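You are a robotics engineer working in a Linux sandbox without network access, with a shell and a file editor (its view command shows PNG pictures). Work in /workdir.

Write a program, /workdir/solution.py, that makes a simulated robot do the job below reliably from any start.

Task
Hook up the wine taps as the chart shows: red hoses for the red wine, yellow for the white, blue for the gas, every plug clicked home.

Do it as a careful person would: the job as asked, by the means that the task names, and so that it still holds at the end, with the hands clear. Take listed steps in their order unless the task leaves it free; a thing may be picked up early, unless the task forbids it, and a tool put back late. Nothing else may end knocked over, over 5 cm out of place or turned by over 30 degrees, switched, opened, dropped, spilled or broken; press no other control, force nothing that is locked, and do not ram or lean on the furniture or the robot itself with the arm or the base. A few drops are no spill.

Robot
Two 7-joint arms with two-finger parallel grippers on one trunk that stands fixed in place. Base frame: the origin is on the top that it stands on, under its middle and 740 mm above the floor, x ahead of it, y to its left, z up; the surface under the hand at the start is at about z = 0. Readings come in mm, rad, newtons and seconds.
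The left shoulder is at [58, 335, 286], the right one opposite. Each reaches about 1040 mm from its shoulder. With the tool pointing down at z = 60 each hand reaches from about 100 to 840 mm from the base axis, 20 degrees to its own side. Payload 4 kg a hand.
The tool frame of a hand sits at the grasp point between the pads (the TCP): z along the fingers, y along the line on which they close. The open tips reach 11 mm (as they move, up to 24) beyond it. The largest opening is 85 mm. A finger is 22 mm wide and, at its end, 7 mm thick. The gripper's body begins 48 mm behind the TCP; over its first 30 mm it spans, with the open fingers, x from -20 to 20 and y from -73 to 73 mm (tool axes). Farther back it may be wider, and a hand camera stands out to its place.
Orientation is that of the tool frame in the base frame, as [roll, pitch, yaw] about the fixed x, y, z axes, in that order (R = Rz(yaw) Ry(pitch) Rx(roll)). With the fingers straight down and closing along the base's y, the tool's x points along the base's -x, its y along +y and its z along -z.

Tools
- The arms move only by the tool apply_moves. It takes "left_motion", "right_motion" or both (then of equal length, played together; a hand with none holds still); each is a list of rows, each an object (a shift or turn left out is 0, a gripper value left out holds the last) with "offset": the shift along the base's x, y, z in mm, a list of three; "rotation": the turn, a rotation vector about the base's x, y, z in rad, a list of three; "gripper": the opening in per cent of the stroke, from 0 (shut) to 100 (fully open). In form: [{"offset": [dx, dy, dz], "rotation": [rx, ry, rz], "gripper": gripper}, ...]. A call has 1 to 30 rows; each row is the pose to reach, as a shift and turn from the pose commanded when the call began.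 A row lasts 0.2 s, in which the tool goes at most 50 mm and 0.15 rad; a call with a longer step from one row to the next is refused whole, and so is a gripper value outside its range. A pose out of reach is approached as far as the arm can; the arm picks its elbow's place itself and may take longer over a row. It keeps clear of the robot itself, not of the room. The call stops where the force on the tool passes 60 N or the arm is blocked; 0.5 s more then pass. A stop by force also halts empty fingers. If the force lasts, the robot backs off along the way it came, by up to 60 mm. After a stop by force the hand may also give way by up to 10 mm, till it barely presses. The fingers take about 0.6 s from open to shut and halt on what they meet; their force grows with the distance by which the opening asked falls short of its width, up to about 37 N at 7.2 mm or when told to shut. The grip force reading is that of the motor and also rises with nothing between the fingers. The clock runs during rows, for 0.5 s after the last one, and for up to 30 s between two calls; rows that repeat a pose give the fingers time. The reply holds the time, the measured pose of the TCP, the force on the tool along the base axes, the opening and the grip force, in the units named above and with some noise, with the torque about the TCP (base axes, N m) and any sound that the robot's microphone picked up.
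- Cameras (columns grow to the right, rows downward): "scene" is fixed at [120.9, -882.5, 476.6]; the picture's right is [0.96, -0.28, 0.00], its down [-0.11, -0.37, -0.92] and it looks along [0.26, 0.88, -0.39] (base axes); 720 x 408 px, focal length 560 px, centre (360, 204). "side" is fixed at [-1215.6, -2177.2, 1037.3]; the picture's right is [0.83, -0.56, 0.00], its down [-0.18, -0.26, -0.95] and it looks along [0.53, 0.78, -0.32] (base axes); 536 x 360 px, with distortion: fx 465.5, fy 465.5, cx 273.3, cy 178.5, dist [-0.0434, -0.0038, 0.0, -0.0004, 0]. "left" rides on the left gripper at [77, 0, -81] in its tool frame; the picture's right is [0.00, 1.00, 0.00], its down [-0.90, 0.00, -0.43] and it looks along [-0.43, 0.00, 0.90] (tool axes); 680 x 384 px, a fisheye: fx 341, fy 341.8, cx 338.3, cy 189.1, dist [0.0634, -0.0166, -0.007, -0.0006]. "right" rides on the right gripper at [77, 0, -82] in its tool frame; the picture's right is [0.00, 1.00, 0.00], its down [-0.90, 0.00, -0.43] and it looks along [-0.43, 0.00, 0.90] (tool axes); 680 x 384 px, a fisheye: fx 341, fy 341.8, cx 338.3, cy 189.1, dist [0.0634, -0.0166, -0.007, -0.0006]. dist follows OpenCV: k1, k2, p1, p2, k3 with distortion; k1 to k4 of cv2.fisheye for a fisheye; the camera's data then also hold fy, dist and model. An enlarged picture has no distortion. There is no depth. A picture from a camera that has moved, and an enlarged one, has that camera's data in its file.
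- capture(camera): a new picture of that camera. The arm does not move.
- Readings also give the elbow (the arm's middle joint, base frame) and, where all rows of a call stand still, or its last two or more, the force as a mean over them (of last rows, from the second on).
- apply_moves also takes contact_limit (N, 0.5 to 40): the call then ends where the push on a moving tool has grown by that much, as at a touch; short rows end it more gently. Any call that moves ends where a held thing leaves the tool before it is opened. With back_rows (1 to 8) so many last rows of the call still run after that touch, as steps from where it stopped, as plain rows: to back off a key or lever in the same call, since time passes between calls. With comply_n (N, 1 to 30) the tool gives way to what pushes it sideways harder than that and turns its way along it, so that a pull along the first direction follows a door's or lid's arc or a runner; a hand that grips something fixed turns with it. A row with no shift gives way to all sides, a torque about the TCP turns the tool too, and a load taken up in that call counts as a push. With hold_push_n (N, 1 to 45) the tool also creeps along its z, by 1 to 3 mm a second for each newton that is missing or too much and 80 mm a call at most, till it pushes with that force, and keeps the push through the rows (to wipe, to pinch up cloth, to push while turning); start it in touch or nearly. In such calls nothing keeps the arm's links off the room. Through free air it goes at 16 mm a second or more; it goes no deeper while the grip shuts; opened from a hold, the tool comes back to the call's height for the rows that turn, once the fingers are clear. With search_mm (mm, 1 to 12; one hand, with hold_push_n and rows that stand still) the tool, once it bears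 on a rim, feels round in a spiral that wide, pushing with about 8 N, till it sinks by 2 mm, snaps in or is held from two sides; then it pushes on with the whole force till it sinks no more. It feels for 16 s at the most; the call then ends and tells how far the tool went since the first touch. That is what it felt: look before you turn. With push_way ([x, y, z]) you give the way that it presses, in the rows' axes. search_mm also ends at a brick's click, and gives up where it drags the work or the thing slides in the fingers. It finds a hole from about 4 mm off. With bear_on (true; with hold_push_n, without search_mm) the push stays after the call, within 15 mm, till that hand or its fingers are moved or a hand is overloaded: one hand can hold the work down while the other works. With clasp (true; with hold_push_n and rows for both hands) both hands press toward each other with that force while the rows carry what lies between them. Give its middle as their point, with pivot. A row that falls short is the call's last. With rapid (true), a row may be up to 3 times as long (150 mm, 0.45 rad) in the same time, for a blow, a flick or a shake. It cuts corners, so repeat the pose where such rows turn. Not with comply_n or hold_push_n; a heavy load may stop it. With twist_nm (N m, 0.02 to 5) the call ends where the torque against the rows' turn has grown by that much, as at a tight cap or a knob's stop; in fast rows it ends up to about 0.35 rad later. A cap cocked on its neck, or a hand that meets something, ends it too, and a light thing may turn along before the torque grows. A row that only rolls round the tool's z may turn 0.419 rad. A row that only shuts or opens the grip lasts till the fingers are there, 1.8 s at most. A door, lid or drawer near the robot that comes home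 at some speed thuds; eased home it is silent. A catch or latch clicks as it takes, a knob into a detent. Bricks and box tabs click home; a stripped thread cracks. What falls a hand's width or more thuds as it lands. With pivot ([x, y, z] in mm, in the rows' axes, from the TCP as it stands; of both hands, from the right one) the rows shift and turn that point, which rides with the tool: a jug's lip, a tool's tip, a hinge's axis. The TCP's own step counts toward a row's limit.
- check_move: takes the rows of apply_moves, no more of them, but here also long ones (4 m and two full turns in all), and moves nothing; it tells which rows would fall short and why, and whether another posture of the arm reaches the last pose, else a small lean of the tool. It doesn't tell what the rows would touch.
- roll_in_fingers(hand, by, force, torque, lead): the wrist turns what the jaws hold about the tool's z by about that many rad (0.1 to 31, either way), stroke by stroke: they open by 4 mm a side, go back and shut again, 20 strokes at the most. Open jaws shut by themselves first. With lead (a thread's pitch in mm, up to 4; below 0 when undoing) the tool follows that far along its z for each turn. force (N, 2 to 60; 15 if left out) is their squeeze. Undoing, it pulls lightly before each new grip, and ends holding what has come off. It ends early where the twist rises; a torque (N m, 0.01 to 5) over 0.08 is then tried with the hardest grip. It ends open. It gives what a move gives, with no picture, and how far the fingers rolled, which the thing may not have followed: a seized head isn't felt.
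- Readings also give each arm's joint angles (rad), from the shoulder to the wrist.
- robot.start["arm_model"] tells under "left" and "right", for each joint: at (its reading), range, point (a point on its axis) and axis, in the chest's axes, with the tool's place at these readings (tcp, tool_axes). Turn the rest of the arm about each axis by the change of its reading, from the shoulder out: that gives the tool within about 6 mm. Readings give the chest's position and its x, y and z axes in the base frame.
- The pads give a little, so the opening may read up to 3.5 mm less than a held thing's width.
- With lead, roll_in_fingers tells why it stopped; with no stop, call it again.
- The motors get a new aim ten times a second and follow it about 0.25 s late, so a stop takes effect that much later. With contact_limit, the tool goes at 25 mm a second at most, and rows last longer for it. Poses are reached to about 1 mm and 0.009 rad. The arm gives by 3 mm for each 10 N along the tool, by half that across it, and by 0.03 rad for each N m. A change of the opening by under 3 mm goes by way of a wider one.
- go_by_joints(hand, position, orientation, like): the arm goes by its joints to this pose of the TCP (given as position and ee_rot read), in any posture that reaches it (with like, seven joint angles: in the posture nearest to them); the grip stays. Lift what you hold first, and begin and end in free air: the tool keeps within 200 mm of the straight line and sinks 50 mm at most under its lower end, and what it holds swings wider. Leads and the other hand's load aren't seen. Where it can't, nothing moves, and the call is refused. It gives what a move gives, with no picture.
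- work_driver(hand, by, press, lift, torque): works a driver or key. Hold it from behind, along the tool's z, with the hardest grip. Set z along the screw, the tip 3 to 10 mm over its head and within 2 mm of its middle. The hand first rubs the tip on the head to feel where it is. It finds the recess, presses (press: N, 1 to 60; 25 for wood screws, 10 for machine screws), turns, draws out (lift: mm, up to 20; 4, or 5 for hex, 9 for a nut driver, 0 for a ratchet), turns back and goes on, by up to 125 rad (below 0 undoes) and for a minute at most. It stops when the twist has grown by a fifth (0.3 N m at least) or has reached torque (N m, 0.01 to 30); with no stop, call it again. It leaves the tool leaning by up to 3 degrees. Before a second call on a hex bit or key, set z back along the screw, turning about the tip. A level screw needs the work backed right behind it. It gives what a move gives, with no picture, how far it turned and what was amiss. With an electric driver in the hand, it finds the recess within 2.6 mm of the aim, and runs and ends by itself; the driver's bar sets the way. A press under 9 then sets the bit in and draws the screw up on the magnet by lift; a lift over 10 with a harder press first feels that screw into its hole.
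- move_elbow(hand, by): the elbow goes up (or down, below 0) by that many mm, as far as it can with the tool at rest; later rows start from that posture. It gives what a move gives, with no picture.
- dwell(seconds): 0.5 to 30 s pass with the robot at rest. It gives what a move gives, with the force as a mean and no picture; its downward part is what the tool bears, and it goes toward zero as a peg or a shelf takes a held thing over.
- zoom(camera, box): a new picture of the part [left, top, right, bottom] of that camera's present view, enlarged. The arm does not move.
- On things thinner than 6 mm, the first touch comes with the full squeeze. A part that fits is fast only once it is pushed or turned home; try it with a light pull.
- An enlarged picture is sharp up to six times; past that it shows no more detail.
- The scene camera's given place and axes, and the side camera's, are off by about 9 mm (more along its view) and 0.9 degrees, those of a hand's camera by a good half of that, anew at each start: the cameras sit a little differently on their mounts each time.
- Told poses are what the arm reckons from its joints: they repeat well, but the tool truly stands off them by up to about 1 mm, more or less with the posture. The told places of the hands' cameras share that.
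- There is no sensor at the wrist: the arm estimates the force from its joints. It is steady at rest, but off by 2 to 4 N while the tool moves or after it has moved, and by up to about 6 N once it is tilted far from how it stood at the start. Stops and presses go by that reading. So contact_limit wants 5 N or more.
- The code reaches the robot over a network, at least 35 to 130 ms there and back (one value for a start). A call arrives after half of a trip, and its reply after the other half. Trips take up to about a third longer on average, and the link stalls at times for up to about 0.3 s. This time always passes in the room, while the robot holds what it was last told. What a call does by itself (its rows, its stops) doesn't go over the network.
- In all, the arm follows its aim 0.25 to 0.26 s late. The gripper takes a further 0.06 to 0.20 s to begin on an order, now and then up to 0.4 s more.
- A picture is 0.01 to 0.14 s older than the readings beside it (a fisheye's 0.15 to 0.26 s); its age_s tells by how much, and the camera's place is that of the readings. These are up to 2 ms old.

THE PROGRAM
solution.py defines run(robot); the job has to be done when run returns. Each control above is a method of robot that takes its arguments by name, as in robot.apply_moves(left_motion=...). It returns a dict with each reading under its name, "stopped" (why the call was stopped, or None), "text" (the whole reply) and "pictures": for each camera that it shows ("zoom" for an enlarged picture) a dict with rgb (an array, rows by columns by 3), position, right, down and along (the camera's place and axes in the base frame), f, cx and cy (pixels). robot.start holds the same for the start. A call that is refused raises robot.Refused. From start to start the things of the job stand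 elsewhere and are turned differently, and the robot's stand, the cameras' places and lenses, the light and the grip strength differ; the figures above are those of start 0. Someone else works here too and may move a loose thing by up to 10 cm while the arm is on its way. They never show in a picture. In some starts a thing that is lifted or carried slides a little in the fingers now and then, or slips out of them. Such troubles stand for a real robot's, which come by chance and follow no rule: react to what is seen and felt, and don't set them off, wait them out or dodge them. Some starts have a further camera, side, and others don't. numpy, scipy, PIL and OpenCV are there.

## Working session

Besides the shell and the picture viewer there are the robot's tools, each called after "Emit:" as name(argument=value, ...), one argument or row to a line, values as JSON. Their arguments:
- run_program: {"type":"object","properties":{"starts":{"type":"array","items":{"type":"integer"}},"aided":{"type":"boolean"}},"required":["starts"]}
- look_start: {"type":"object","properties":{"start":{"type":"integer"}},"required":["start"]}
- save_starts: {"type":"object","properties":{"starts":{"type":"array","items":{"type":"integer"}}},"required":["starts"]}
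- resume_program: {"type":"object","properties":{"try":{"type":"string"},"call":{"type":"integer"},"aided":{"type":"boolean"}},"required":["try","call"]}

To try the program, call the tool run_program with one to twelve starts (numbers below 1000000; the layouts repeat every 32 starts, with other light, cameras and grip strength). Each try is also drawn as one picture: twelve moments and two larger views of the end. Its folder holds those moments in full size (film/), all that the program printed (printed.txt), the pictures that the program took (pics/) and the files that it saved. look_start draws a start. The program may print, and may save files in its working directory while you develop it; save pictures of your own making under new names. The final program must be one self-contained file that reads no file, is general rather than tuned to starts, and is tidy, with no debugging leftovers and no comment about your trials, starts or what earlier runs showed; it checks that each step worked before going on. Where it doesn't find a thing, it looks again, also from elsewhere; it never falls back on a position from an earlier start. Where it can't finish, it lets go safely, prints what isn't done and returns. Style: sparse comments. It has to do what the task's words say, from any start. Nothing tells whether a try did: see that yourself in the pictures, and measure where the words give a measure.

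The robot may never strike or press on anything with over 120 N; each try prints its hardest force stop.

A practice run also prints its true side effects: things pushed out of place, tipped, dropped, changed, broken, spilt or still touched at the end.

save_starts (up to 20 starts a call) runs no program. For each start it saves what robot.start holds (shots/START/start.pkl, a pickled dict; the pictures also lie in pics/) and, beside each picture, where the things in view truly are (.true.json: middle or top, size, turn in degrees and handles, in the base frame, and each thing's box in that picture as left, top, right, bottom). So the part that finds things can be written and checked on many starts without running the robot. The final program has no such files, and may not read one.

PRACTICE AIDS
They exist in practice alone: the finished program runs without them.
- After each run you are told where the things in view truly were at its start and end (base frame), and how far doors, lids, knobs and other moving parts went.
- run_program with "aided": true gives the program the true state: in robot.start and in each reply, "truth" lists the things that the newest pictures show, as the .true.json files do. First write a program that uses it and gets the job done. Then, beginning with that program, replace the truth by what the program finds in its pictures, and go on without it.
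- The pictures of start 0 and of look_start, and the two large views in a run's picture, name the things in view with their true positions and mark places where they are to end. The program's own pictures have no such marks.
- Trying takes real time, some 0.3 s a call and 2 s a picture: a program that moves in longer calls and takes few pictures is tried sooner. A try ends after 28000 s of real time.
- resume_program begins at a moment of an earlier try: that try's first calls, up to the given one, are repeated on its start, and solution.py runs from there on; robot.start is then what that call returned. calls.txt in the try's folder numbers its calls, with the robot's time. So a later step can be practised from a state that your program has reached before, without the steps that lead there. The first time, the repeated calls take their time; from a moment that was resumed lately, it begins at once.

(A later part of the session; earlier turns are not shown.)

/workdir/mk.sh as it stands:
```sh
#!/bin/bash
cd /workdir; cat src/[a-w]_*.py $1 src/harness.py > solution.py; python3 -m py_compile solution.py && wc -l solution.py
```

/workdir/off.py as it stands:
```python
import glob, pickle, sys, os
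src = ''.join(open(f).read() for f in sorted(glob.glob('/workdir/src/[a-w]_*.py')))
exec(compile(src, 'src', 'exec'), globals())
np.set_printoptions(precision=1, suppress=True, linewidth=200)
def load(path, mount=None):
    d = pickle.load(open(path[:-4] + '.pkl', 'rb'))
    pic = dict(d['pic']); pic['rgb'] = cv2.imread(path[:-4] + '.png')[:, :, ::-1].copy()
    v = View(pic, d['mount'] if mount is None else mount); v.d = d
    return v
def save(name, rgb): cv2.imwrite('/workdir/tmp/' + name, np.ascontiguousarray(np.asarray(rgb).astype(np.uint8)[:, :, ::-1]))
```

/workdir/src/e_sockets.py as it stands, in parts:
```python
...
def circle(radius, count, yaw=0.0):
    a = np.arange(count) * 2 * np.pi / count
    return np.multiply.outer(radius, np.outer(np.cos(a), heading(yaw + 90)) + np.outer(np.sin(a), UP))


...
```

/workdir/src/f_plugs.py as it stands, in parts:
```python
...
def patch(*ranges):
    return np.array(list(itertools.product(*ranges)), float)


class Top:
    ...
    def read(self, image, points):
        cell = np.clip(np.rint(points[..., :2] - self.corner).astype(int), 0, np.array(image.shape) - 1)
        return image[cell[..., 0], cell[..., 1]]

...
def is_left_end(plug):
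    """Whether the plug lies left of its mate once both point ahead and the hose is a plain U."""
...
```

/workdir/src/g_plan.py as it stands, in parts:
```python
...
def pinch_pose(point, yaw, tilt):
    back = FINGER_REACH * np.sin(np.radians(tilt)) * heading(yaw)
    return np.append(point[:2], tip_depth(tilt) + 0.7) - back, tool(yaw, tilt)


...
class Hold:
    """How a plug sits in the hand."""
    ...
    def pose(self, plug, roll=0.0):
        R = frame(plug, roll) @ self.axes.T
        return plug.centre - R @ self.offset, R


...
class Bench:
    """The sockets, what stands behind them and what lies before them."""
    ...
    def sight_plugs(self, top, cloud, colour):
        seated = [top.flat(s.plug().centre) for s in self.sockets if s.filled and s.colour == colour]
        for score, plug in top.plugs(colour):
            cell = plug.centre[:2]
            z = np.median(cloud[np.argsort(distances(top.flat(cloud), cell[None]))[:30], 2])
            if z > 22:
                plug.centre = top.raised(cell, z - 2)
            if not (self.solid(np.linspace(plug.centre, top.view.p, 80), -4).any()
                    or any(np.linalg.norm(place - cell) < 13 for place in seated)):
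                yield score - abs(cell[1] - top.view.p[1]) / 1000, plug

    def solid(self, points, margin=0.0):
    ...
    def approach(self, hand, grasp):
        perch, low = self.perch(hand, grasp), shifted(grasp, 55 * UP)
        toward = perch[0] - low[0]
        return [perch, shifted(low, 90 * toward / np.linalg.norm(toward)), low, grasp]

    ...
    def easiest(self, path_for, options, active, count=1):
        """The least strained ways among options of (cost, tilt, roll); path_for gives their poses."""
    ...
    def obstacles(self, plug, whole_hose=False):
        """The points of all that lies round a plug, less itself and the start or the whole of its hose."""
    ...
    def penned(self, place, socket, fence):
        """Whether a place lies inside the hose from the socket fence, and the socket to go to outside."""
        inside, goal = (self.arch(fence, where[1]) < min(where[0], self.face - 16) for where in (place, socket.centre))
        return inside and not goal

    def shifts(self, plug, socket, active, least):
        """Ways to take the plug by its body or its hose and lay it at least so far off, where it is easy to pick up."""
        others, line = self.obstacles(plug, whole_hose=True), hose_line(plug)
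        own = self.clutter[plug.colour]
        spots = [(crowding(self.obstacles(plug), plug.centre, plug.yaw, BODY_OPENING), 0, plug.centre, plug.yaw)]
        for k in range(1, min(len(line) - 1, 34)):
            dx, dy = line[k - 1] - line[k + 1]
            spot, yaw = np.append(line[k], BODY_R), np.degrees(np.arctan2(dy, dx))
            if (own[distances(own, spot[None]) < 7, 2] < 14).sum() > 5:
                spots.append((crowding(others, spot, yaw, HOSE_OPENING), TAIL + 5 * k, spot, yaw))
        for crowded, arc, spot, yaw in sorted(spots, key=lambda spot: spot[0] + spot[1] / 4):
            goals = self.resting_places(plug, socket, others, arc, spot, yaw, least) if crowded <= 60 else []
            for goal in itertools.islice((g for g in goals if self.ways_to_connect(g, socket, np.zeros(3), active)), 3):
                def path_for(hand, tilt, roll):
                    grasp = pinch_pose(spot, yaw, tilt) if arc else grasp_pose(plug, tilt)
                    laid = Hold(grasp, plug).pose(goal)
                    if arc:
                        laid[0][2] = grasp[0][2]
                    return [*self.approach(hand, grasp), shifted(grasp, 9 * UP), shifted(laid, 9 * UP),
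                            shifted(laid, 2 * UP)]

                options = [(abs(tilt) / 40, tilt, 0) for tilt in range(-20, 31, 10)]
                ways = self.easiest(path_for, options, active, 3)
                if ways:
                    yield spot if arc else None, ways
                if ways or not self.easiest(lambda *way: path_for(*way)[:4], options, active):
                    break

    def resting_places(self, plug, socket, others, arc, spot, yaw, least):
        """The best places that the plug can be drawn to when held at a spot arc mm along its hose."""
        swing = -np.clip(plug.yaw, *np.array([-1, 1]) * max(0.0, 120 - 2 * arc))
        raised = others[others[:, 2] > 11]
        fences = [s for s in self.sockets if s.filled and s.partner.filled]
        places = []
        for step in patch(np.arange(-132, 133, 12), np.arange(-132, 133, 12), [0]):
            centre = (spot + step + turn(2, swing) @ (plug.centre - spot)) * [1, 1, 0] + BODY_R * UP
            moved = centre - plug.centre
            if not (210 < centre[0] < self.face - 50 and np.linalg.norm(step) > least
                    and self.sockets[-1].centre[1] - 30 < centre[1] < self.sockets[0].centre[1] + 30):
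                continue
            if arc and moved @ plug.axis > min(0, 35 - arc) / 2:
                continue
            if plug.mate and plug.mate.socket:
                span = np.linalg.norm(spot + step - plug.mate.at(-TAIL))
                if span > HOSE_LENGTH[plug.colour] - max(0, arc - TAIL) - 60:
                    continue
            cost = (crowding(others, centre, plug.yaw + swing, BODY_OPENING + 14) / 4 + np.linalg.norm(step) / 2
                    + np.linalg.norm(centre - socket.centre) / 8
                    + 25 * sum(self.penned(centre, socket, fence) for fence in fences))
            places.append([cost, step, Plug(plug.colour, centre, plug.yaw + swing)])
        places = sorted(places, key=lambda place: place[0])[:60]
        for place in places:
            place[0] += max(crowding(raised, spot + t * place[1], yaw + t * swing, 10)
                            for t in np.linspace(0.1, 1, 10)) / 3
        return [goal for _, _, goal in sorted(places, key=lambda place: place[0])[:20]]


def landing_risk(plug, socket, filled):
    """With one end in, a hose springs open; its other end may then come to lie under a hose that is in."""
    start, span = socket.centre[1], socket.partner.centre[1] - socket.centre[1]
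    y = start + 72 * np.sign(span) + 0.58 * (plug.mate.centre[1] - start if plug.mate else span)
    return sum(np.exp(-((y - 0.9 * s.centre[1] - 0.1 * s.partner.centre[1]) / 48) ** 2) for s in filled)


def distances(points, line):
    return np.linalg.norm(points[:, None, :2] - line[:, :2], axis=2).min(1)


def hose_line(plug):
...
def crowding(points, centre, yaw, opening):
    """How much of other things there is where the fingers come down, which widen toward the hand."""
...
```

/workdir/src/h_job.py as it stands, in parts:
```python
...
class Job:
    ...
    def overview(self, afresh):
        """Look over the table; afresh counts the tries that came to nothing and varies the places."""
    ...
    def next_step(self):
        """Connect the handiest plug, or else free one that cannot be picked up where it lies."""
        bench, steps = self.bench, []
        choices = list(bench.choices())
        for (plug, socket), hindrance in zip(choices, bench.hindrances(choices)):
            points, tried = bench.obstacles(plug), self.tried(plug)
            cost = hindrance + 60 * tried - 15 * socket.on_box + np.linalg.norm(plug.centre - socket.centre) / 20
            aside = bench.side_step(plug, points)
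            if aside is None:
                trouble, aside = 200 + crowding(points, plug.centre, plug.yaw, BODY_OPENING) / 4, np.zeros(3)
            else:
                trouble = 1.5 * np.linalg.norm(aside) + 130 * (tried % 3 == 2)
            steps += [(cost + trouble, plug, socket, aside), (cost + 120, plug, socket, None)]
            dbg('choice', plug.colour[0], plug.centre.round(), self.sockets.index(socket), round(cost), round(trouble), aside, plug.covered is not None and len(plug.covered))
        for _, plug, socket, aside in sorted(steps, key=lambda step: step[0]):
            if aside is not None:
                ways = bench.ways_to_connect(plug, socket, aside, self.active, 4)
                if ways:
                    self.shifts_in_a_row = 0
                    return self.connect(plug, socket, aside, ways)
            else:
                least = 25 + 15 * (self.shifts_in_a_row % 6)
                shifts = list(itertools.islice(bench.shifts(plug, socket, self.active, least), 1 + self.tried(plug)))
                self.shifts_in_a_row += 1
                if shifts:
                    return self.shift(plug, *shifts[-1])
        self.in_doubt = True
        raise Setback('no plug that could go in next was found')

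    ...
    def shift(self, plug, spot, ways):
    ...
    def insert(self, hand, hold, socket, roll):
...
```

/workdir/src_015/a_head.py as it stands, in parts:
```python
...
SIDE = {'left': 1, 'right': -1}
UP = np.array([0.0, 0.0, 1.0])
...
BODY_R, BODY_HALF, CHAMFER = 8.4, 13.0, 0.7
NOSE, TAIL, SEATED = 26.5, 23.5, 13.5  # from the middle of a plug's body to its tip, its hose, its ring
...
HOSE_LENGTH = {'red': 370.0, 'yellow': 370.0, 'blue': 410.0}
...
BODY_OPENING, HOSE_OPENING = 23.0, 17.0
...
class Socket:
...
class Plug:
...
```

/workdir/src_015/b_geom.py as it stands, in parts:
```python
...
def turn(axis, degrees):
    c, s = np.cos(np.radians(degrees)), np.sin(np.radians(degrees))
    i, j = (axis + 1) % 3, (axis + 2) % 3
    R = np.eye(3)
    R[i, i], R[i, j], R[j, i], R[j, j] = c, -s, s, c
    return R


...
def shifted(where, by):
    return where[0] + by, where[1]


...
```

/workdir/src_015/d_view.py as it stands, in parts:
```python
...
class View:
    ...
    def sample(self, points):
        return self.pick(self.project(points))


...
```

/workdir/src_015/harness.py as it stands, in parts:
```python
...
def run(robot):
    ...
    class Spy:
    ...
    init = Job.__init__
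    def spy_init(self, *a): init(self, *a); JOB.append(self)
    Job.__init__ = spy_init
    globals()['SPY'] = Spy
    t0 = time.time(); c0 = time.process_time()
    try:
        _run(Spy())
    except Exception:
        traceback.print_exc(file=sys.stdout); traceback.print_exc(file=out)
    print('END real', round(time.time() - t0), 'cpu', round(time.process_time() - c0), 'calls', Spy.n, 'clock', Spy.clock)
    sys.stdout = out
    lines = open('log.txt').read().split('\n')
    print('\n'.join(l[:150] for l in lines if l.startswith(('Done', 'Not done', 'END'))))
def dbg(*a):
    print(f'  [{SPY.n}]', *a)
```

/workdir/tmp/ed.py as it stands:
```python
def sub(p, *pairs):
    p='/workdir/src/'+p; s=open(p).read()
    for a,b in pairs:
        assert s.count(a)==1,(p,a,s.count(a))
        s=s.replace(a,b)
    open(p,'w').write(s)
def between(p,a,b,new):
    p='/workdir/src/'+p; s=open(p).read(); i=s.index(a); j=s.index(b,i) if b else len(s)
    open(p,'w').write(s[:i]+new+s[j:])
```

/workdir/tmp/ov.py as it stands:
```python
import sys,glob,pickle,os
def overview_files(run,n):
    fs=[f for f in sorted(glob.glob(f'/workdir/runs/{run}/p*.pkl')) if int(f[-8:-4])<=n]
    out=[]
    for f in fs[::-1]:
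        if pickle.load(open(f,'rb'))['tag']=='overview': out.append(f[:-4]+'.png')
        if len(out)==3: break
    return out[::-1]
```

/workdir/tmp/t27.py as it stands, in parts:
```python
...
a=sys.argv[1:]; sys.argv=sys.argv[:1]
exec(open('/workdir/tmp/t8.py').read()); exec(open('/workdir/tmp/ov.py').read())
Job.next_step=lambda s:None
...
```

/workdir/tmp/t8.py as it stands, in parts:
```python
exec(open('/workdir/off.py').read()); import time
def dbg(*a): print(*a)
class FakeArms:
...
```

View /workdir/tmp/m.png

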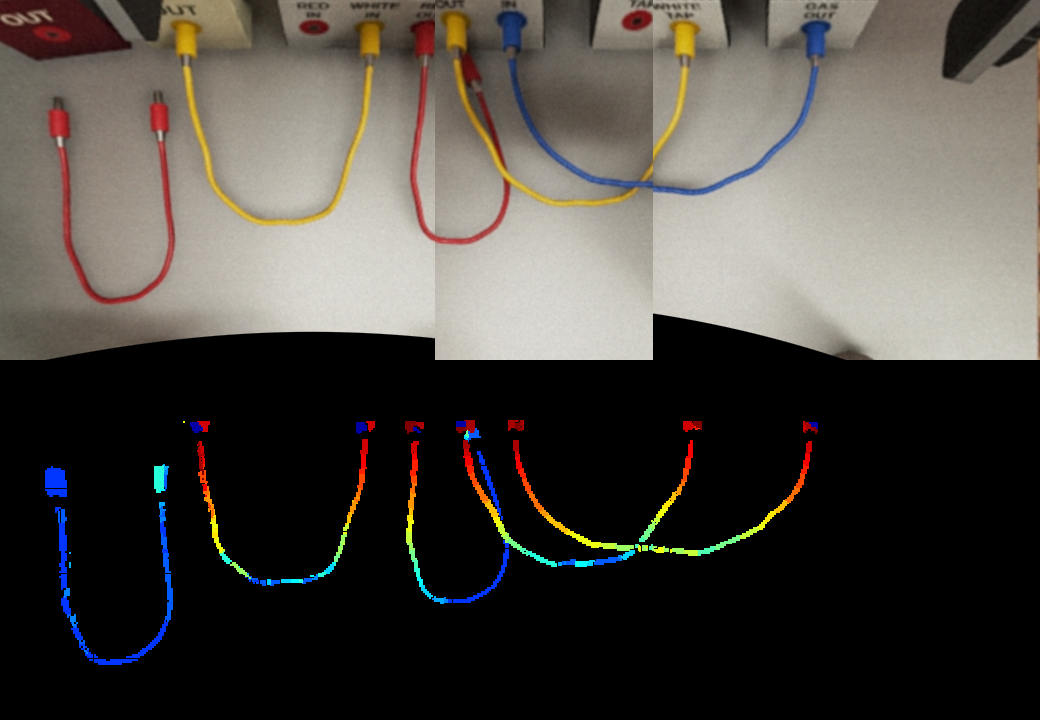

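```bash
cd /workdir; ls tmp src; ls runs/014_start8 | head -30; head -20 runs/014_start8/log.txt; cat runs/014_start8/printed.txt | head; sed -n 335,345p runs/015_start8/calls.txt | cut -c1-200; sed -n 335,345p runs/015_start8/calls_full.txt | cut -c1-250
```

```text
src:
a_head.py
b_geom.py
c_arms.py
d_view.py
e_sockets.py
f_plugs.py
g_plan.py
h_job.py
harness.py
x_survey.py

tmp:
ba.py
colors.py
e1.py
e2.py
e3.py
ed.py
geo.py
lay0.png
lay1.png
layouts.py
m.png
m1.png
m2.png
ov.py
scene0.png
scene1.png
scene2.png
scene3.png
t1.py
t10.py
t11.py
t12.py
t13.py
t14.py
t15.py
t16.py
t17.py
t2.py
t20.py
t21.py
t22.py
t23.py
t24.py
t25.py
t26.py
t27.py
t3.py
t4.py
t5.py
t6.py
t7.py
t8.py
t9.py
v.png
v2.png
a_hand.png
a_scene.png
a_side.png
b_hand.png
b_scene.png
b_side.png
c_hand.png
c_scene.png
c_side.png
calls.txt
d_hand.png
d_scene.png
d_side.png
film
film.png
pics
printed.txt
solution.py
a [214.9, 54.9, 26.1] [2.5, -0.2, 0.2] 22.8
b [214.5, 54.9, 66.0] [2.7, -1.1, -0.7] 22.8
c [214.5, 54.9, 66.0] [2.3, -1.4, 0.0] 60.1
d [214.5, 54.9, 116.0] [2.1, 0.1, 0.3] 60.1
335 576.1 s dwell
336 576.2 s capture
337 578.8 s apply_moves
338 579.9 s dwell
339 580.0 s capture
340 581.8 s apply_moves
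341 582.9 s dwell
342 583.0 s capture
343 588.2 s apply_moves
344 589.3 s dwell
345 589.4 s zoom
[335] t=576.1 dwell None  
[336] t=576.1 capture right  
[337] t=578.8 apply_moves right  p=[244.3, -24.3, 285.1] rpy=[-3.138, -0.225, 3.14] F=[0.9, -0.7, 1.4] w=85.1 g=0.1 q=[0.614, 0.267, -0.339, 1.663, -0.094, 1.361, 2.218] 
[338] t=579.9 dwell None  
[339] t=579.9 capture right  
[340] t=581.8 apply_moves right  p=[304.7, -249.9, 285.0] rpy=[3.138, -0.225, 2.927] F=[-0.3, -0.4, 0.4] w=85.1 g=0.1 q=[0.131, 0.068, -0.073, 1.89, -0.091, 1.389, 2.747] 
[341] t=582.9 dwell None  
[342] t=582.9 capture right  
[343] t=588.2 apply_moves right  p=[283.9, -250.1, 269.2] rpy=[-3.14, 0.087, 2.923] F=[1.5, 0.5, 1.8] w=85.1 g=0.0 q=[0.195, -0.175, -0.171, 2.143, 0.023, 1.1, 2.548] 
[344] t=589.3 dwell None  
[345] t=589.3 zoom right box=[384, 136, 494, 246] head: cannot open 'runs/014_start8/log.txt' for reading: No such file or directory
```

```bash
cd /workdir; cat > tmp/res.py <<'E'
import sys,glob,pickle,base64
from scipy.spatial.transform import Rotation as Rot
run,n=sys.argv[1],int(sys.argv[2]); st={'hands':{}}
def plain(v): return v.tolist() if hasattr(v,'tolist') else v
for f in sorted(glob.glob(f'/workdir/runs/{run}/p*.pkl')):
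    if int(f[-8:-4])>n: break
    d=pickle.load(open(f,'rb'))
    if d['pic'].get('model')=='fisheye':
        st['hands'][d['hand']]=dict(pic={k:plain(v) for k,v in d['pic'].items()},p=d['pose'][0].tolist(),rpy=Rot.from_matrix(d['pose'][1]).as_euler('xyz').tolist(),mount=d['mount'].tolist())
    st['hands'][d['hand']]['mount']=d['mount'].tolist()
    st['sockets']=[(c,p.tolist(),float(y),bool(fl)) for c,p,y,fl in d['sockets']]; st['active']=d['hand']
open('/workdir/tmp/resume_state.py','w').write(f'RESUME = {st!r}\n')
E
python3 - <<'E'
import sys; sys.path.insert(0,'/workdir/tmp')
from ed import *
sub('harness.py',("    def spy_init(self, *a): init(self, *a); JOB.append(self)\n",
"""    def spy_init(self, *a):
        st = globals().get('RESUME')
        if st:
            start = dict(robot.dwell(seconds=0.5)); now = dict(start); start['pictures'] = {}
            for h, d in st['hands'].items():
                start['pictures'][h] = dict(d['pic'], rgb=np.zeros((384, 680, 3), np.uint8)); start[h + '_position'] = d['p']; start[h + '_ee_rot'] = d['rpy']
            Spy.start = start
        init(self, *a); JOB.append(self)
        if st:
            A = self.arms; A.readings.update(now); A.aim = {h: A.pose(h) for h in SIDE}; A.mount = {h: np.array(d['mount']) for h, d in st['hands'].items()}
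            S = self.sockets = [Socket(c, np.array(p), y, k < 2, None, f) for k, (c, p, y, f) in enumerate(st['sockets'])]
            for i, k in [(0, 2), (1, 3), (4, 7), (5, 8), (6, 9)]: S[i].partner, S[k].partner = S[k], S[i]
            self.bench = Bench(S); self.active = st['active']; self.parked = set(SIDE); self.calibrated = set(SIDE)
"""))
E
cat > mkres.sh <<'E'
#!/bin/bash
cd /workdir; python3 tmp/res.py $1 $2 && ./mk.sh "tmp/resume_state.py $3"
E
chmod +x mkres.sh; ./mkres.sh 015_start8 342; cut -c1-400 tmp/resume_state.py; timeout 200 python3 tmp/t25.py 015_start8:420:640
```

```text
1493 solution.py
RESUME = {'hands': {'right': {'pic': {'position': [248.0, -236.7, 381.0], 'right': [0.2133, 0.977, 0.0009], 'down': [0.9538, -0.2085, 0.2165], 'along': [0.2116, -0.0454, -0.9763], 'f': 341.0, 'cx': 338.3, 'cy': 189.1, 'fy': 341.8, 'dist': [0.0634, -0.0166, -0.007, -0.0006], 'model': 'fisheye', 'age_s': 0.172}, 'p': [304.4, -249.6, 285.1], 'rpy': [-3.1409999999999996, -0.22499999999999987, 2.927], 
```

View /workdir/tmp/m.png

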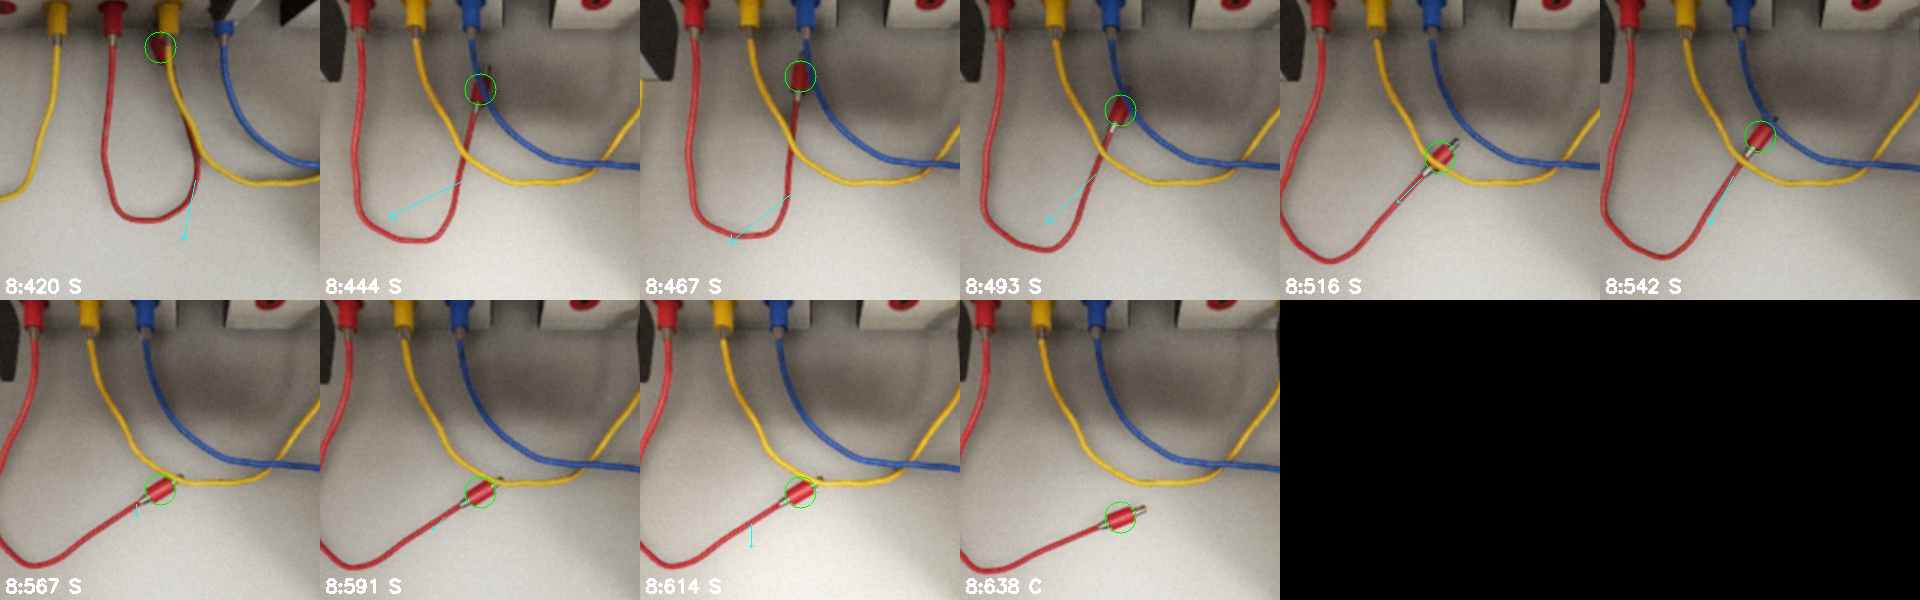

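```bash
cd /workdir; cat > tmp/x_swing.py <<'E'
def _work(self):
    arms=self.arms; b=self.bench
    self.overview(0)
    for theta,pull in PLAN:
        plug=[p for p in b.loose if p.mate and p.mate.socket][0]
        line=plug.hose; others=b.obstacles(plug,True)
        for k in range(1,40):
            dx,dy=line[k-1]-line[k+1]; spot,yaw=np.append(line[k],BODY_R),np.degrees(np.arctan2(dy,dx))
            if crowding(others,spot,yaw,HOSE_OPENING)<=16: break
        pivot=np.append(line[38],BODY_R); T=turn(2,theta)
        step=pivot+T@(spot-pivot-pull*plug.axis)-spot
        goal=Plug(plug.colour,spot+step+T@(plug.centre-spot),plug.yaw+theta)
        dbg('plug',plug.centre,plug.yaw,'spot',k,spot,'step',step,'goal',goal.centre,goal.yaw)
        def path_for(hand,tilt,roll):
            grasp=pinch_pose(spot,yaw,tilt); laid=Hold(grasp,plug).pose(goal); laid[0][2]=grasp[0][2]
            return [*b.approach(hand,grasp),shifted(grasp,9*UP),shifted(laid,9*UP),shifted(laid,2*UP)]
        ways=b.easiest(path_for,[(abs(t)/40,t,0) for t in range(-20,31,10)],self.active,3)
        self.shift(plug,spot,ways)
        self.overview(0)
        dbg('CONNECT red [300 0 0] x')
        print('Done', theta, pull, 'goal', goal.centre, round(goal.yaw), '->', [(p.centre, round(p.yaw)) for p in b.loose if p.mate and p.mate.socket])
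PLAN=[(-60,0),(-20,0)]
Job.work=_work
E
./mkres.sh 015_start8 342 tmp/x_swing.py
```

```text
1516 solution.py
```

Emit:
resume_program(
  try="015_start8",
  call=342,
)

```text
start 8: the program ran to its end; ended at 690 s after 56 calls; force stops 0; side effects: none; picture: runs/016_start8/film.png
truly, at the start (base frame, mm): red hose middle [230.0, 404.0, 4.0]; red plug middle [338.0, 460.0, 9.0], turned -87.0 degrees; red plug middle [344.0, 360.0, 9.0], turned -87.0 degrees; yellow hose middle [246.0, 167.0, 4.0]; yellow plug middle [356.0, 217.0, 9.0], turned -89.0 degrees; yellow plug middle [359.0, 125.0, 9.0], turned -87.0 degrees; red hose middle [250.0, 220.0, 5.0]; red plug middle [361.0, 258.0, 8.0], turned -94.0 degrees; red plug middle [360.0, 197.0, 9.0], turned -77.0 degrees; yellow hose middle [195.0, -60.0, 4.0]; yellow plug middle [289.0, 18.0, 9.0], turned -74.0 degrees; yellow plug middle [316.0, -78.0, 9.0], turned -74.0 degrees; blue hose middle [231.0, -308.0, 4.0]; blue plug middle [301.0, -181.0, 9.0], turned -65.0 degrees; blue plug middle [374.0, -335.0, 9.0], turned -65.0 degrees; white wine box middle [498.0, 320.0, 110.0], turned -90.0 degrees
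truly, at the end (base frame, mm): red hose middle [230.0, 404.0, 4.0]; red plug middle [338.0, 460.0, 9.0], turned -87.0 degrees; red plug middle [344.0, 360.0, 9.0], turned -87.0 degrees; yellow hose middle [297.0, 238.0, 26.0]; yellow plug middle [404.0, 320.0, 45.0], turned -90.0 degrees; yellow plug middle [404.0, 155.0, 45.0], turned -90.0 degrees; red hose middle [247.0, 59.0, 15.0]; red plug middle [404.0, 105.0, 45.0], turned -90.0 degrees; red plug middle [228.0, -104.0, 9.0], turned -169.0 degrees; yellow hose middle [305.0, -58.0, 26.0]; yellow plug middle [404.0, 55.0, 45.0], turned -89.0 degrees; yellow plug middle [404.0, -172.0, 45.0], turned -90.0 degrees; blue hose middle [307.0, -142.0, 30.0]; blue plug middle [404.0, 5.0, 45.0], turned -89.0 degrees; blue plug middle [404.0, -290.0, 45.0], turned -91.0 degrees
Done -60 0 goal [288.3 -87.4   8.4] -36 -> [(array([279.6, -97.7,   8.4]), -60)]
Done -20 0 goal [ 210.9 -110.3    8.4] -80 -> [(array([ 227.7, -102.4,    8.4]), -78)]
Not done: no plug is home in red socket 1 from the left, red socket 3 from the left, red socket 8 from the left.
END real 99 cpu 10 calls 55 clock 689.9
```

```bash
cd /workdir; grep -E "SHIFT|CONNECT|plug" runs/016_start8/log.txt | head; cat > tmp/t28.py <<'E'
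import sys
a=sys.argv[1:]; sys.argv=sys.argv[:1]
exec(open('/workdir/off.py').read()); exec(open('/workdir/tmp/ov.py').read())
ims=[]
for arg in a:
    run,n=arg.split(':')
    vs=[load(f) for f in overview_files(run,int(n))]
    x,y=np.meshgrid(np.arange(440,110,-1.),np.arange(480,-480,-1.),indexing='ij'); P=np.dstack([x,y,np.full_like(y,8.5)])
    k=abs(y[...,None]-np.array([v.p[1] for v in vs])).argmin(-1); im=np.ascontiguousarray(np.choose(k[...,None],[v.sample(P) for v in vs]))
    cv2.putText(im,arg,(5,320),0,.6,(255,255,255),2); ims.append(im)
if len(ims)%2: ims.append(ims[0]*0)
save('m.png',np.vstack([np.hstack(ims[i:i+2]) for i in range(0,len(ims),2)]))
E
python3 tmp/t28.py 016_start8:31 016_start8:60
```

```text
  [9] plug [392.   52.1   8.4] 24.0 spot 23 [256.2  15.2   8.4] step [-67.8  -3.4   0. ] goal [288.3 -87.4   8.4] -36.0
  [9] SHIFT red [392.   52.1   8.4] [256.2  15.2   8.4] [-67.8  -3.4   2. ]
  [31] CONNECT red [300 0 0] x
  [31] plug [279.6 -97.7   8.4] -60.0 spot 12 [235.2 -27.1   8.4] step [-41.9  -1.7   0. ] goal [ 210.9 -110.3    8.4] -80.0
  [31] SHIFT red [279.6 -97.7   8.4] [235.2 -27.1   8.4] [-40.6  -1.1   2. ]
  [54] CONNECT red [300 0 0] x
Not done: no plug is home in red socket 1 from the left, red socket 3 from the left, red socket 8 from the left.
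```

View /workdir/tmp/m.png

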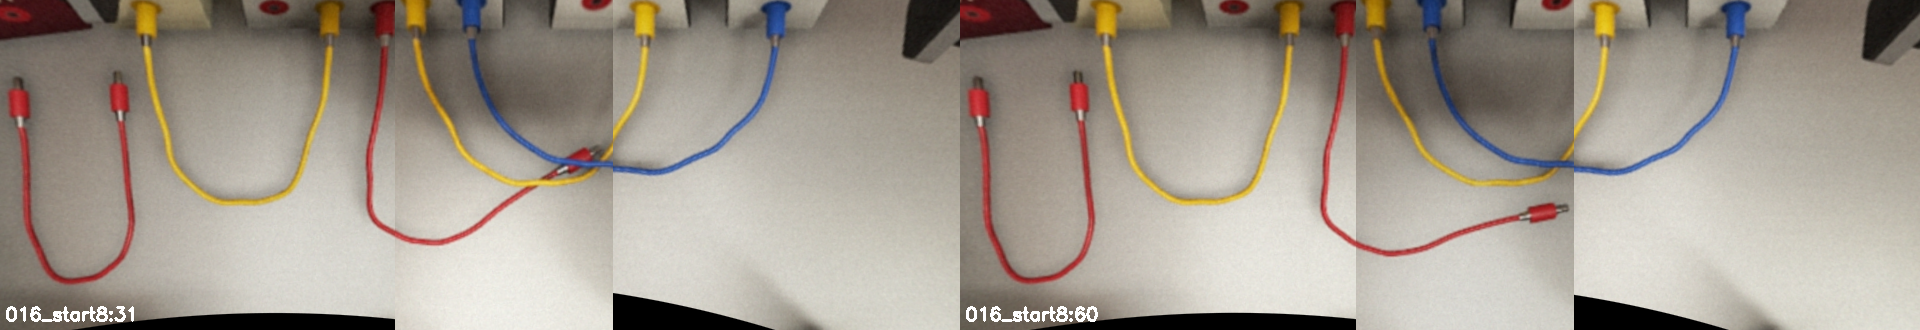

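```bash
cd /workdir; python3 - <<'E'
import sys; sys.path.insert(0,'/workdir/tmp')
from ed import *
between('g_plan.py','    def resting_places(','def landing_risk','''    def resting_places(self, plug, socket, others, arc, spot, yaw, least):
        """The best places that the plug can be drawn to when held at a spot arc mm along its hose."""
        raised, low = others[others[:, 2] > 11], others[others[:, 2] < 18]
        fences = [s for s in self.sockets if s.filled and s.partner.filled]
        places = []
        for step, swing, rebound in draws(plug, arc, spot):
            goal = Plug(plug.colour, spot + step + turn(2, swing) @ (plug.centre - spot), plug.yaw + swing)
            x, y, goal.centre[2] = *goal.centre[:2], BODY_R
            if (190 < x < self.face - 50 and self.sockets[-1].centre[1] - 30 < y < self.sockets[0].centre[1] + 30
                    and np.linalg.norm(goal.centre - plug.centre) > least and abs(goal.yaw) < 95):
                cost = (sum(crowding(others, goal.at(ahead), goal.yaw, BODY_OPENING + 14) for ahead in (0, 15)) / 6
                        + np.linalg.norm(step) / 2 + rebound + np.linalg.norm(goal.centre - socket.centre) / 8
                        + 40 * sum(self.penned(goal.centre, socket, fence) for fence in fences))
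                places.append([cost, step, swing, goal])
        places = sorted(places, key=lambda place: place[0])[:80]
        for place in places:
            _, step, swing, goal = place
            way = [(spot + t * step, t * swing) for t in np.linspace(0.1, 1, 10)]
            place[0] += max(crowding(raised, at, yaw + turned, 10) for at, turned in way) / 3
            place[0] += np.mean([crowding(low, at + turn(2, turned) @ (plug.centre - spot), plug.yaw + turned, 6)
                                 for at, turned in way]) / 4
        return [place[3] for place in sorted(places, key=lambda place: place[0])[:25]]


def draws(plug, arc, spot):
    """Steps and turns that a plug will follow when held at a spot, each with how far the hose may spring back."""
    seated = plug.mate if plug.mate and plug.mate.socket else None
    outward = 1 if plug.mate and is_left_end(plug) else -1
    swing = -np.clip(plug.yaw, *np.array([-1, 1]) * max(0.0, 120 - 2 * arc))
    for step in patch(np.arange(-132, 133, 12), np.arange(-132, 133, 12), [0]):
        moved = spot + step + turn(2, swing) @ (plug.centre - spot) - plug.centre
        if arc and moved @ plug.axis > min(0, 35 - arc) / 2:
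            continue
        if not seated:
            yield step, swing, 0
        elif np.linalg.norm(spot + step - seated.at(-TAIL)) < HOSE_LENGTH[plug.colour] - max(0, arc - TAIL) - 60:
            gap = outward * (plug.centre[1] - seated.centre[1])
            yield step, swing, max(0, min(gap, 180) - gap - outward * moved[1])
    if plug.hose is not None:
        bend = np.append(plug.hose[min(max(38, int(arc / 5) + 8), len(plug.hose) - 1)], BODY_R)
        for swing, pull in itertools.product(outward * np.arange(8, 100, 8), (0, 15, 30, 45)):
            yield bend + turn(2, swing) @ (spot - bend - pull * plug.axis) - spot, swing, pull / 4 + abs(swing) / 6


''')
sub('g_plan.py',("range(1, min(len(line) - 1, 34))","range(1, min(len(line) - 1, 42))"),
("""            if z > 22:
                plug.centre = top.raised(cell, z - 2)
            if not (self.solid(np.linspace(plug.centre, top.view.p, 80), -4).any()
""","""            if z > 22:
                plug.centre = top.raised(cell, z - 2)
            if not (z > 22 and plug.centre[0] > self.face - 22
                    or self.solid(np.linspace(plug.centre, top.view.p, 80), -4).any()
"""))
sub('h_job.py',("""                self.shifts_in_a_row += 1
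                if shifts:
""","""                if shifts:
                    self.shifts_in_a_row += 1
"""))
E
cat > tmp/t29.py <<'E'
# replay many decisions and draw them
import sys
a=sys.argv[1:]; sys.argv=sys.argv[:1]
exec(open('/workdir/tmp/t8.py').read()); exec(open('/workdir/tmp/ov.py').read())
def dbg(*a):
    if a[0]=='HIDDEN': print(*a)
ims=[]
for arg in a:
    run,*ns=arg.split(':')
    for n in ns:
        vs=[load(f) for f in overview_files(run,int(n))]; j=Job.__new__(Job); j.arms=FakeArms(vs); j.active=vs[0].d['hand']; j.attempts=[]; j.shifts_in_a_row=0; j.go=lambda w:None
        S=j.sockets=[Socket(c,p,y,k<2,None,f) for k,(c,p,y,f) in enumerate(vs[0].d['sockets'])]
        for i,k in [(0, 2), (1, 3), (4, 7), (5, 8), (6, 9)]: S[i].partner,S[k].partner=S[k],S[i]
        j.bench=Bench(S); j.stations=lambda a:[(0,0)]*3; out=[]
        j.connect=lambda p,so,aside,ways: out.append(('C',p,so,None))
        j.shift=lambda p,spot,ways: out.append(('S',p,spot,ways[0]))
        j.overview(0); t=time.time()
        try: j.next_step()
        except Setback as e: print(run,n,e); out.append(('X',Plug('red',np.array([300,0,0.]),0),None,None))
        kind,p,s,way=out[0]; y0=p.centre[1]; ys=np.array([v.p[1] for v in vs])
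        x,y=np.meshgrid(np.arange(440,130,-1.),np.arange(y0+190,y0-190,-1.),indexing='ij'); P=np.dstack([x,y,np.full_like(y,8.5)])
        im=np.ascontiguousarray(vs[abs(ys-y0).argmin()].sample(P)); px=lambda p:(int(y0+190-p[1]),int(440-p[0]))
        cv2.circle(im,px(p.centre),16,(0,255,0),1)
        if kind=='S':
            g,l=way.path[3],way.path[-1]; T=l[1]@g[1].T; f=lambda q:l[0]+T@(q-g[0]); s=p.centre if s is None else s
            cv2.arrowedLine(im,px(s),px(f(s)),(0,255,255),1); cv2.line(im,px(f(s)),px(f(p.centre)),(255,255,255),1); cv2.line(im,px(f(p.at(-13))),px(f(p.at(13))),(255,255,255),5)
        elif kind=='C': cv2.arrowedLine(im,px(p.centre),px(s.centre),(0,255,0),1,tipLength=.05)
        cv2.putText(im,f'{run[9:]}:{n} {kind} {time.time()-t:.1f}s',(5,302),0,.6,(255,255,255),2); ims.append(im)
while len(ims)%5: ims.append(ims[0]*0)
save('m.png',np.vstack([np.hstack(ims[i:i+5]) for i in range(0,len(ims),5)]))
E
grep -E "SHIFT" runs/015_start{11,1,2,3,6,7,13,17,24}/log.txt runs/012_*/log.txt | cut -c1-110 | awk '{print $1,$2,$4}' | tr '\n' ';'
timeout 500 python3 tmp/t29.py 015_start8:247:283:342:444:467:493:516:542:567:614
```

```text
runs/015_start11/log.txt: [325] red;runs/015_start11/log.txt: [378] red;runs/015_start11/log.txt: [480] yellow;runs/015_start11/log.txt: [506] yellow;runs/015_start11/log.txt: [532] yellow;runs/015_start11/log.txt: [557] yellow;runs/015_start11/log.txt: [584] yellow;runs/015_start11/log.txt: [612] yellow;runs/015_start11/log.txt: [636] yellow;runs/015_start11/log.txt: [659] yellow;runs/015_start11/log.txt: [685] yellow;runs/015_start11/log.txt: [711] yellow;runs/015_start11/log.txt: [734] yellow;runs/015_start11/log.txt: [757] yellow;runs/015_start11/log.txt: [806] yellow;runs/015_start11/log.txt: [832] yellow;runs/015_start11/log.txt: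 [858] yellow;runs/015_start11/log.txt: [885] yellow;runs/015_start11/log.txt: [911] yellow;runs/015_start11/log.txt: [937] yellow;runs/015_start11/log.txt: [960] yellow;runs/015_start11/log.txt: [986] yellow;runs/015_start11/log.txt: [1009] yellow;runs/015_start11/log.txt: [1035] yellow;runs/015_start11/log.txt: [1054] yellow;runs/015_start11/log.txt: [1080] yellow;runs/015_start11/log.txt: [1103] yellow;runs/015_start11/log.txt: [1122] yellow;runs/015_start11/log.txt: [1143] yellow;runs/015_start11/log.txt: [1166] yellow;runs/015_start11/log.txt: [1189] yellow;runs/015_start11/log.txt: [1208] yellow;runs/015_start11/log.txt: [1227] yellow;runs/015_start11/log.txt: [1246] yellow;runs/015_start11/log.txt: [1270] yellow;runs/015_start11/log.txt: [1294] yellow;runs/015_start11/log.txt: [1317] yellow;runs/015_start11/log.txt: [1336] yellow;runs/015_start11/log.txt: [1482] yellow;runs/015_start11/log.txt: [1508] yellow;runs/015_start11/log.txt: [1624] yellow;runs/015_start11/log.txt: [1742] yellow;runs/015_start11/log.txt: [1848] yellow;runs/015_start11/log.txt: [1905] yellow;runs/015_start3/log.txt: [292] red;runs/015_start3/log.txt: [350] red;runs/015_start3/log.txt: [448] yellow;runs/015_start3/log.txt: [471] yellow;runs/015_start6/log.txt: [99] blue;runs/015_start6/log.txt: [202] yellow;runs/015_start6/log.txt: [296] red;runs/015_start6/log.txt: [429] red;runs/015_start7/log.txt: [174] yellow;runs/015_start7/log.txt: [273] red;runs/015_start7/log.txt: [299] red;runs/015_start7/log.txt: [322] red;runs/015_start7/log.txt: [348] red;runs/015_start13/log.txt: [110] yellow;runs/015_start13/log.txt: [133] yellow;runs/015_start13/log.txt: [415] red;runs/015_start17/log.txt: [398] blue;runs/015_start24/log.txt: [220] yellow;runs/012_start12/log.txt: [360] red;runs/012_start12/log.txt: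 [446] red;runs/012_start12/log.txt: [469] red;runs/012_start12/log.txt: [492] red;runs/012_start12/log.txt: [515] red;runs/012_start12/log.txt: [541] red;runs/012_start12/log.txt: [564] red;runs/012_start16/log.txt: [262] yellow;runs/012_start16/log.txt: [287] yellow;runs/012_start16/log.txt: [467] yellow;runs/012_start19/log.txt: [324] yellow;runs/012_start19/log.txt: [381] red;runs/012_start19/log.txt: [444] red;runs/012_start23/log.txt: [274] yellow;runs/012_start23/log.txt: [370] red;runs/012_start23/log.txt: [395] red;runs/012_start23/log.txt: [419] red;runs/012_start23/log.txt: [522] yellow;runs/012_start24/log.txt: [269] yellow;runs/012_start24/log.txt: [388] red;runs/012_start24/log.txt: [411] red;runs/012_start24/log.txt: [584] red;runs/012_start4/log.txt: [108] red;runs/012_start4/log.txt: [134] red;runs/012_start4/log.txt: [160] red;runs/012_start4/log.txt: [518] yellow;runs/012_start8/log.txt: [180] yellow;runs/012_start8/log.txt: [203] yellow;runs/012_start8/log.txt: [226] yellow;runs/012_start8/log.txt: [252] yellow;runs/012_start8/log.txt: [277] yellow;runs/012_start8/log.txt: [302] yellow;runs/012_start8/log.txt: [328] yellow;runs/012_start8/log.txt: [351] yellow;runs/012_start8/log.txt: [375] yellow;runs/012_start8/log.txt: [479] red;runs/012_start9/log.txt: [115] blue;runs/012_start9/log.txt: [377] yellow;runs/012_start9/log.txt: [403] yellow;runs/012_start9/log.txt: [427] yellow;runs/012_start9/log.txt: [450] yellow;runs/012_start9/log.txt: [479] yellow;
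```

View /workdir/tmp/m.png

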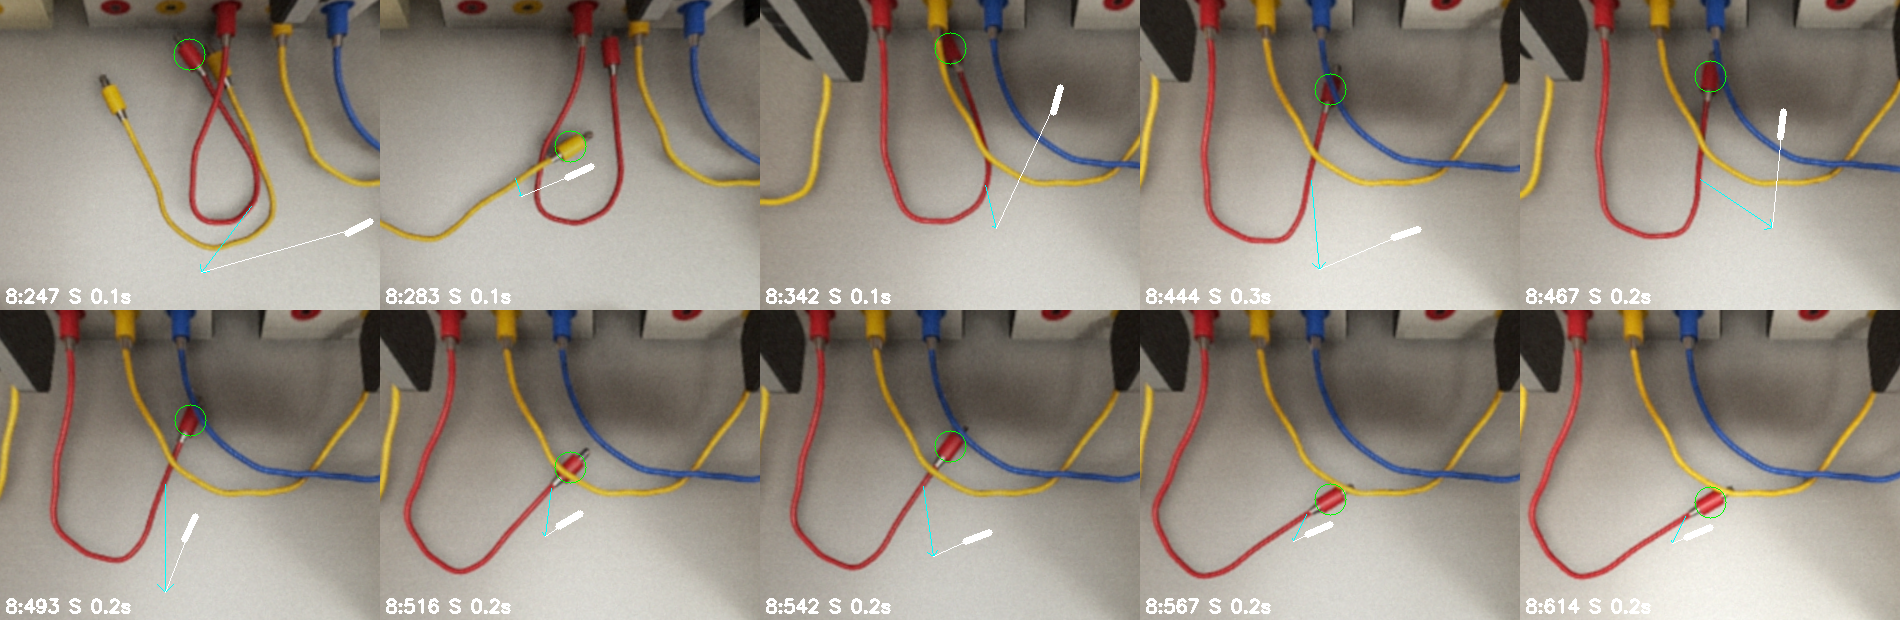

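```bash
cd /workdir; timeout 550 python3 tmp/t29.py 015_start11:325:378:480:506:937 012_start12:360:421:446:515 012_start8:180:203:252 012_start9:377:403 015_start7:273:299 012_start4:108 012_start23:370 012_start16:262 012_start24:388
```

```text
015_start11 480 no plug that could go in next was found
012_start12 421 no plug that could go in next was found
```

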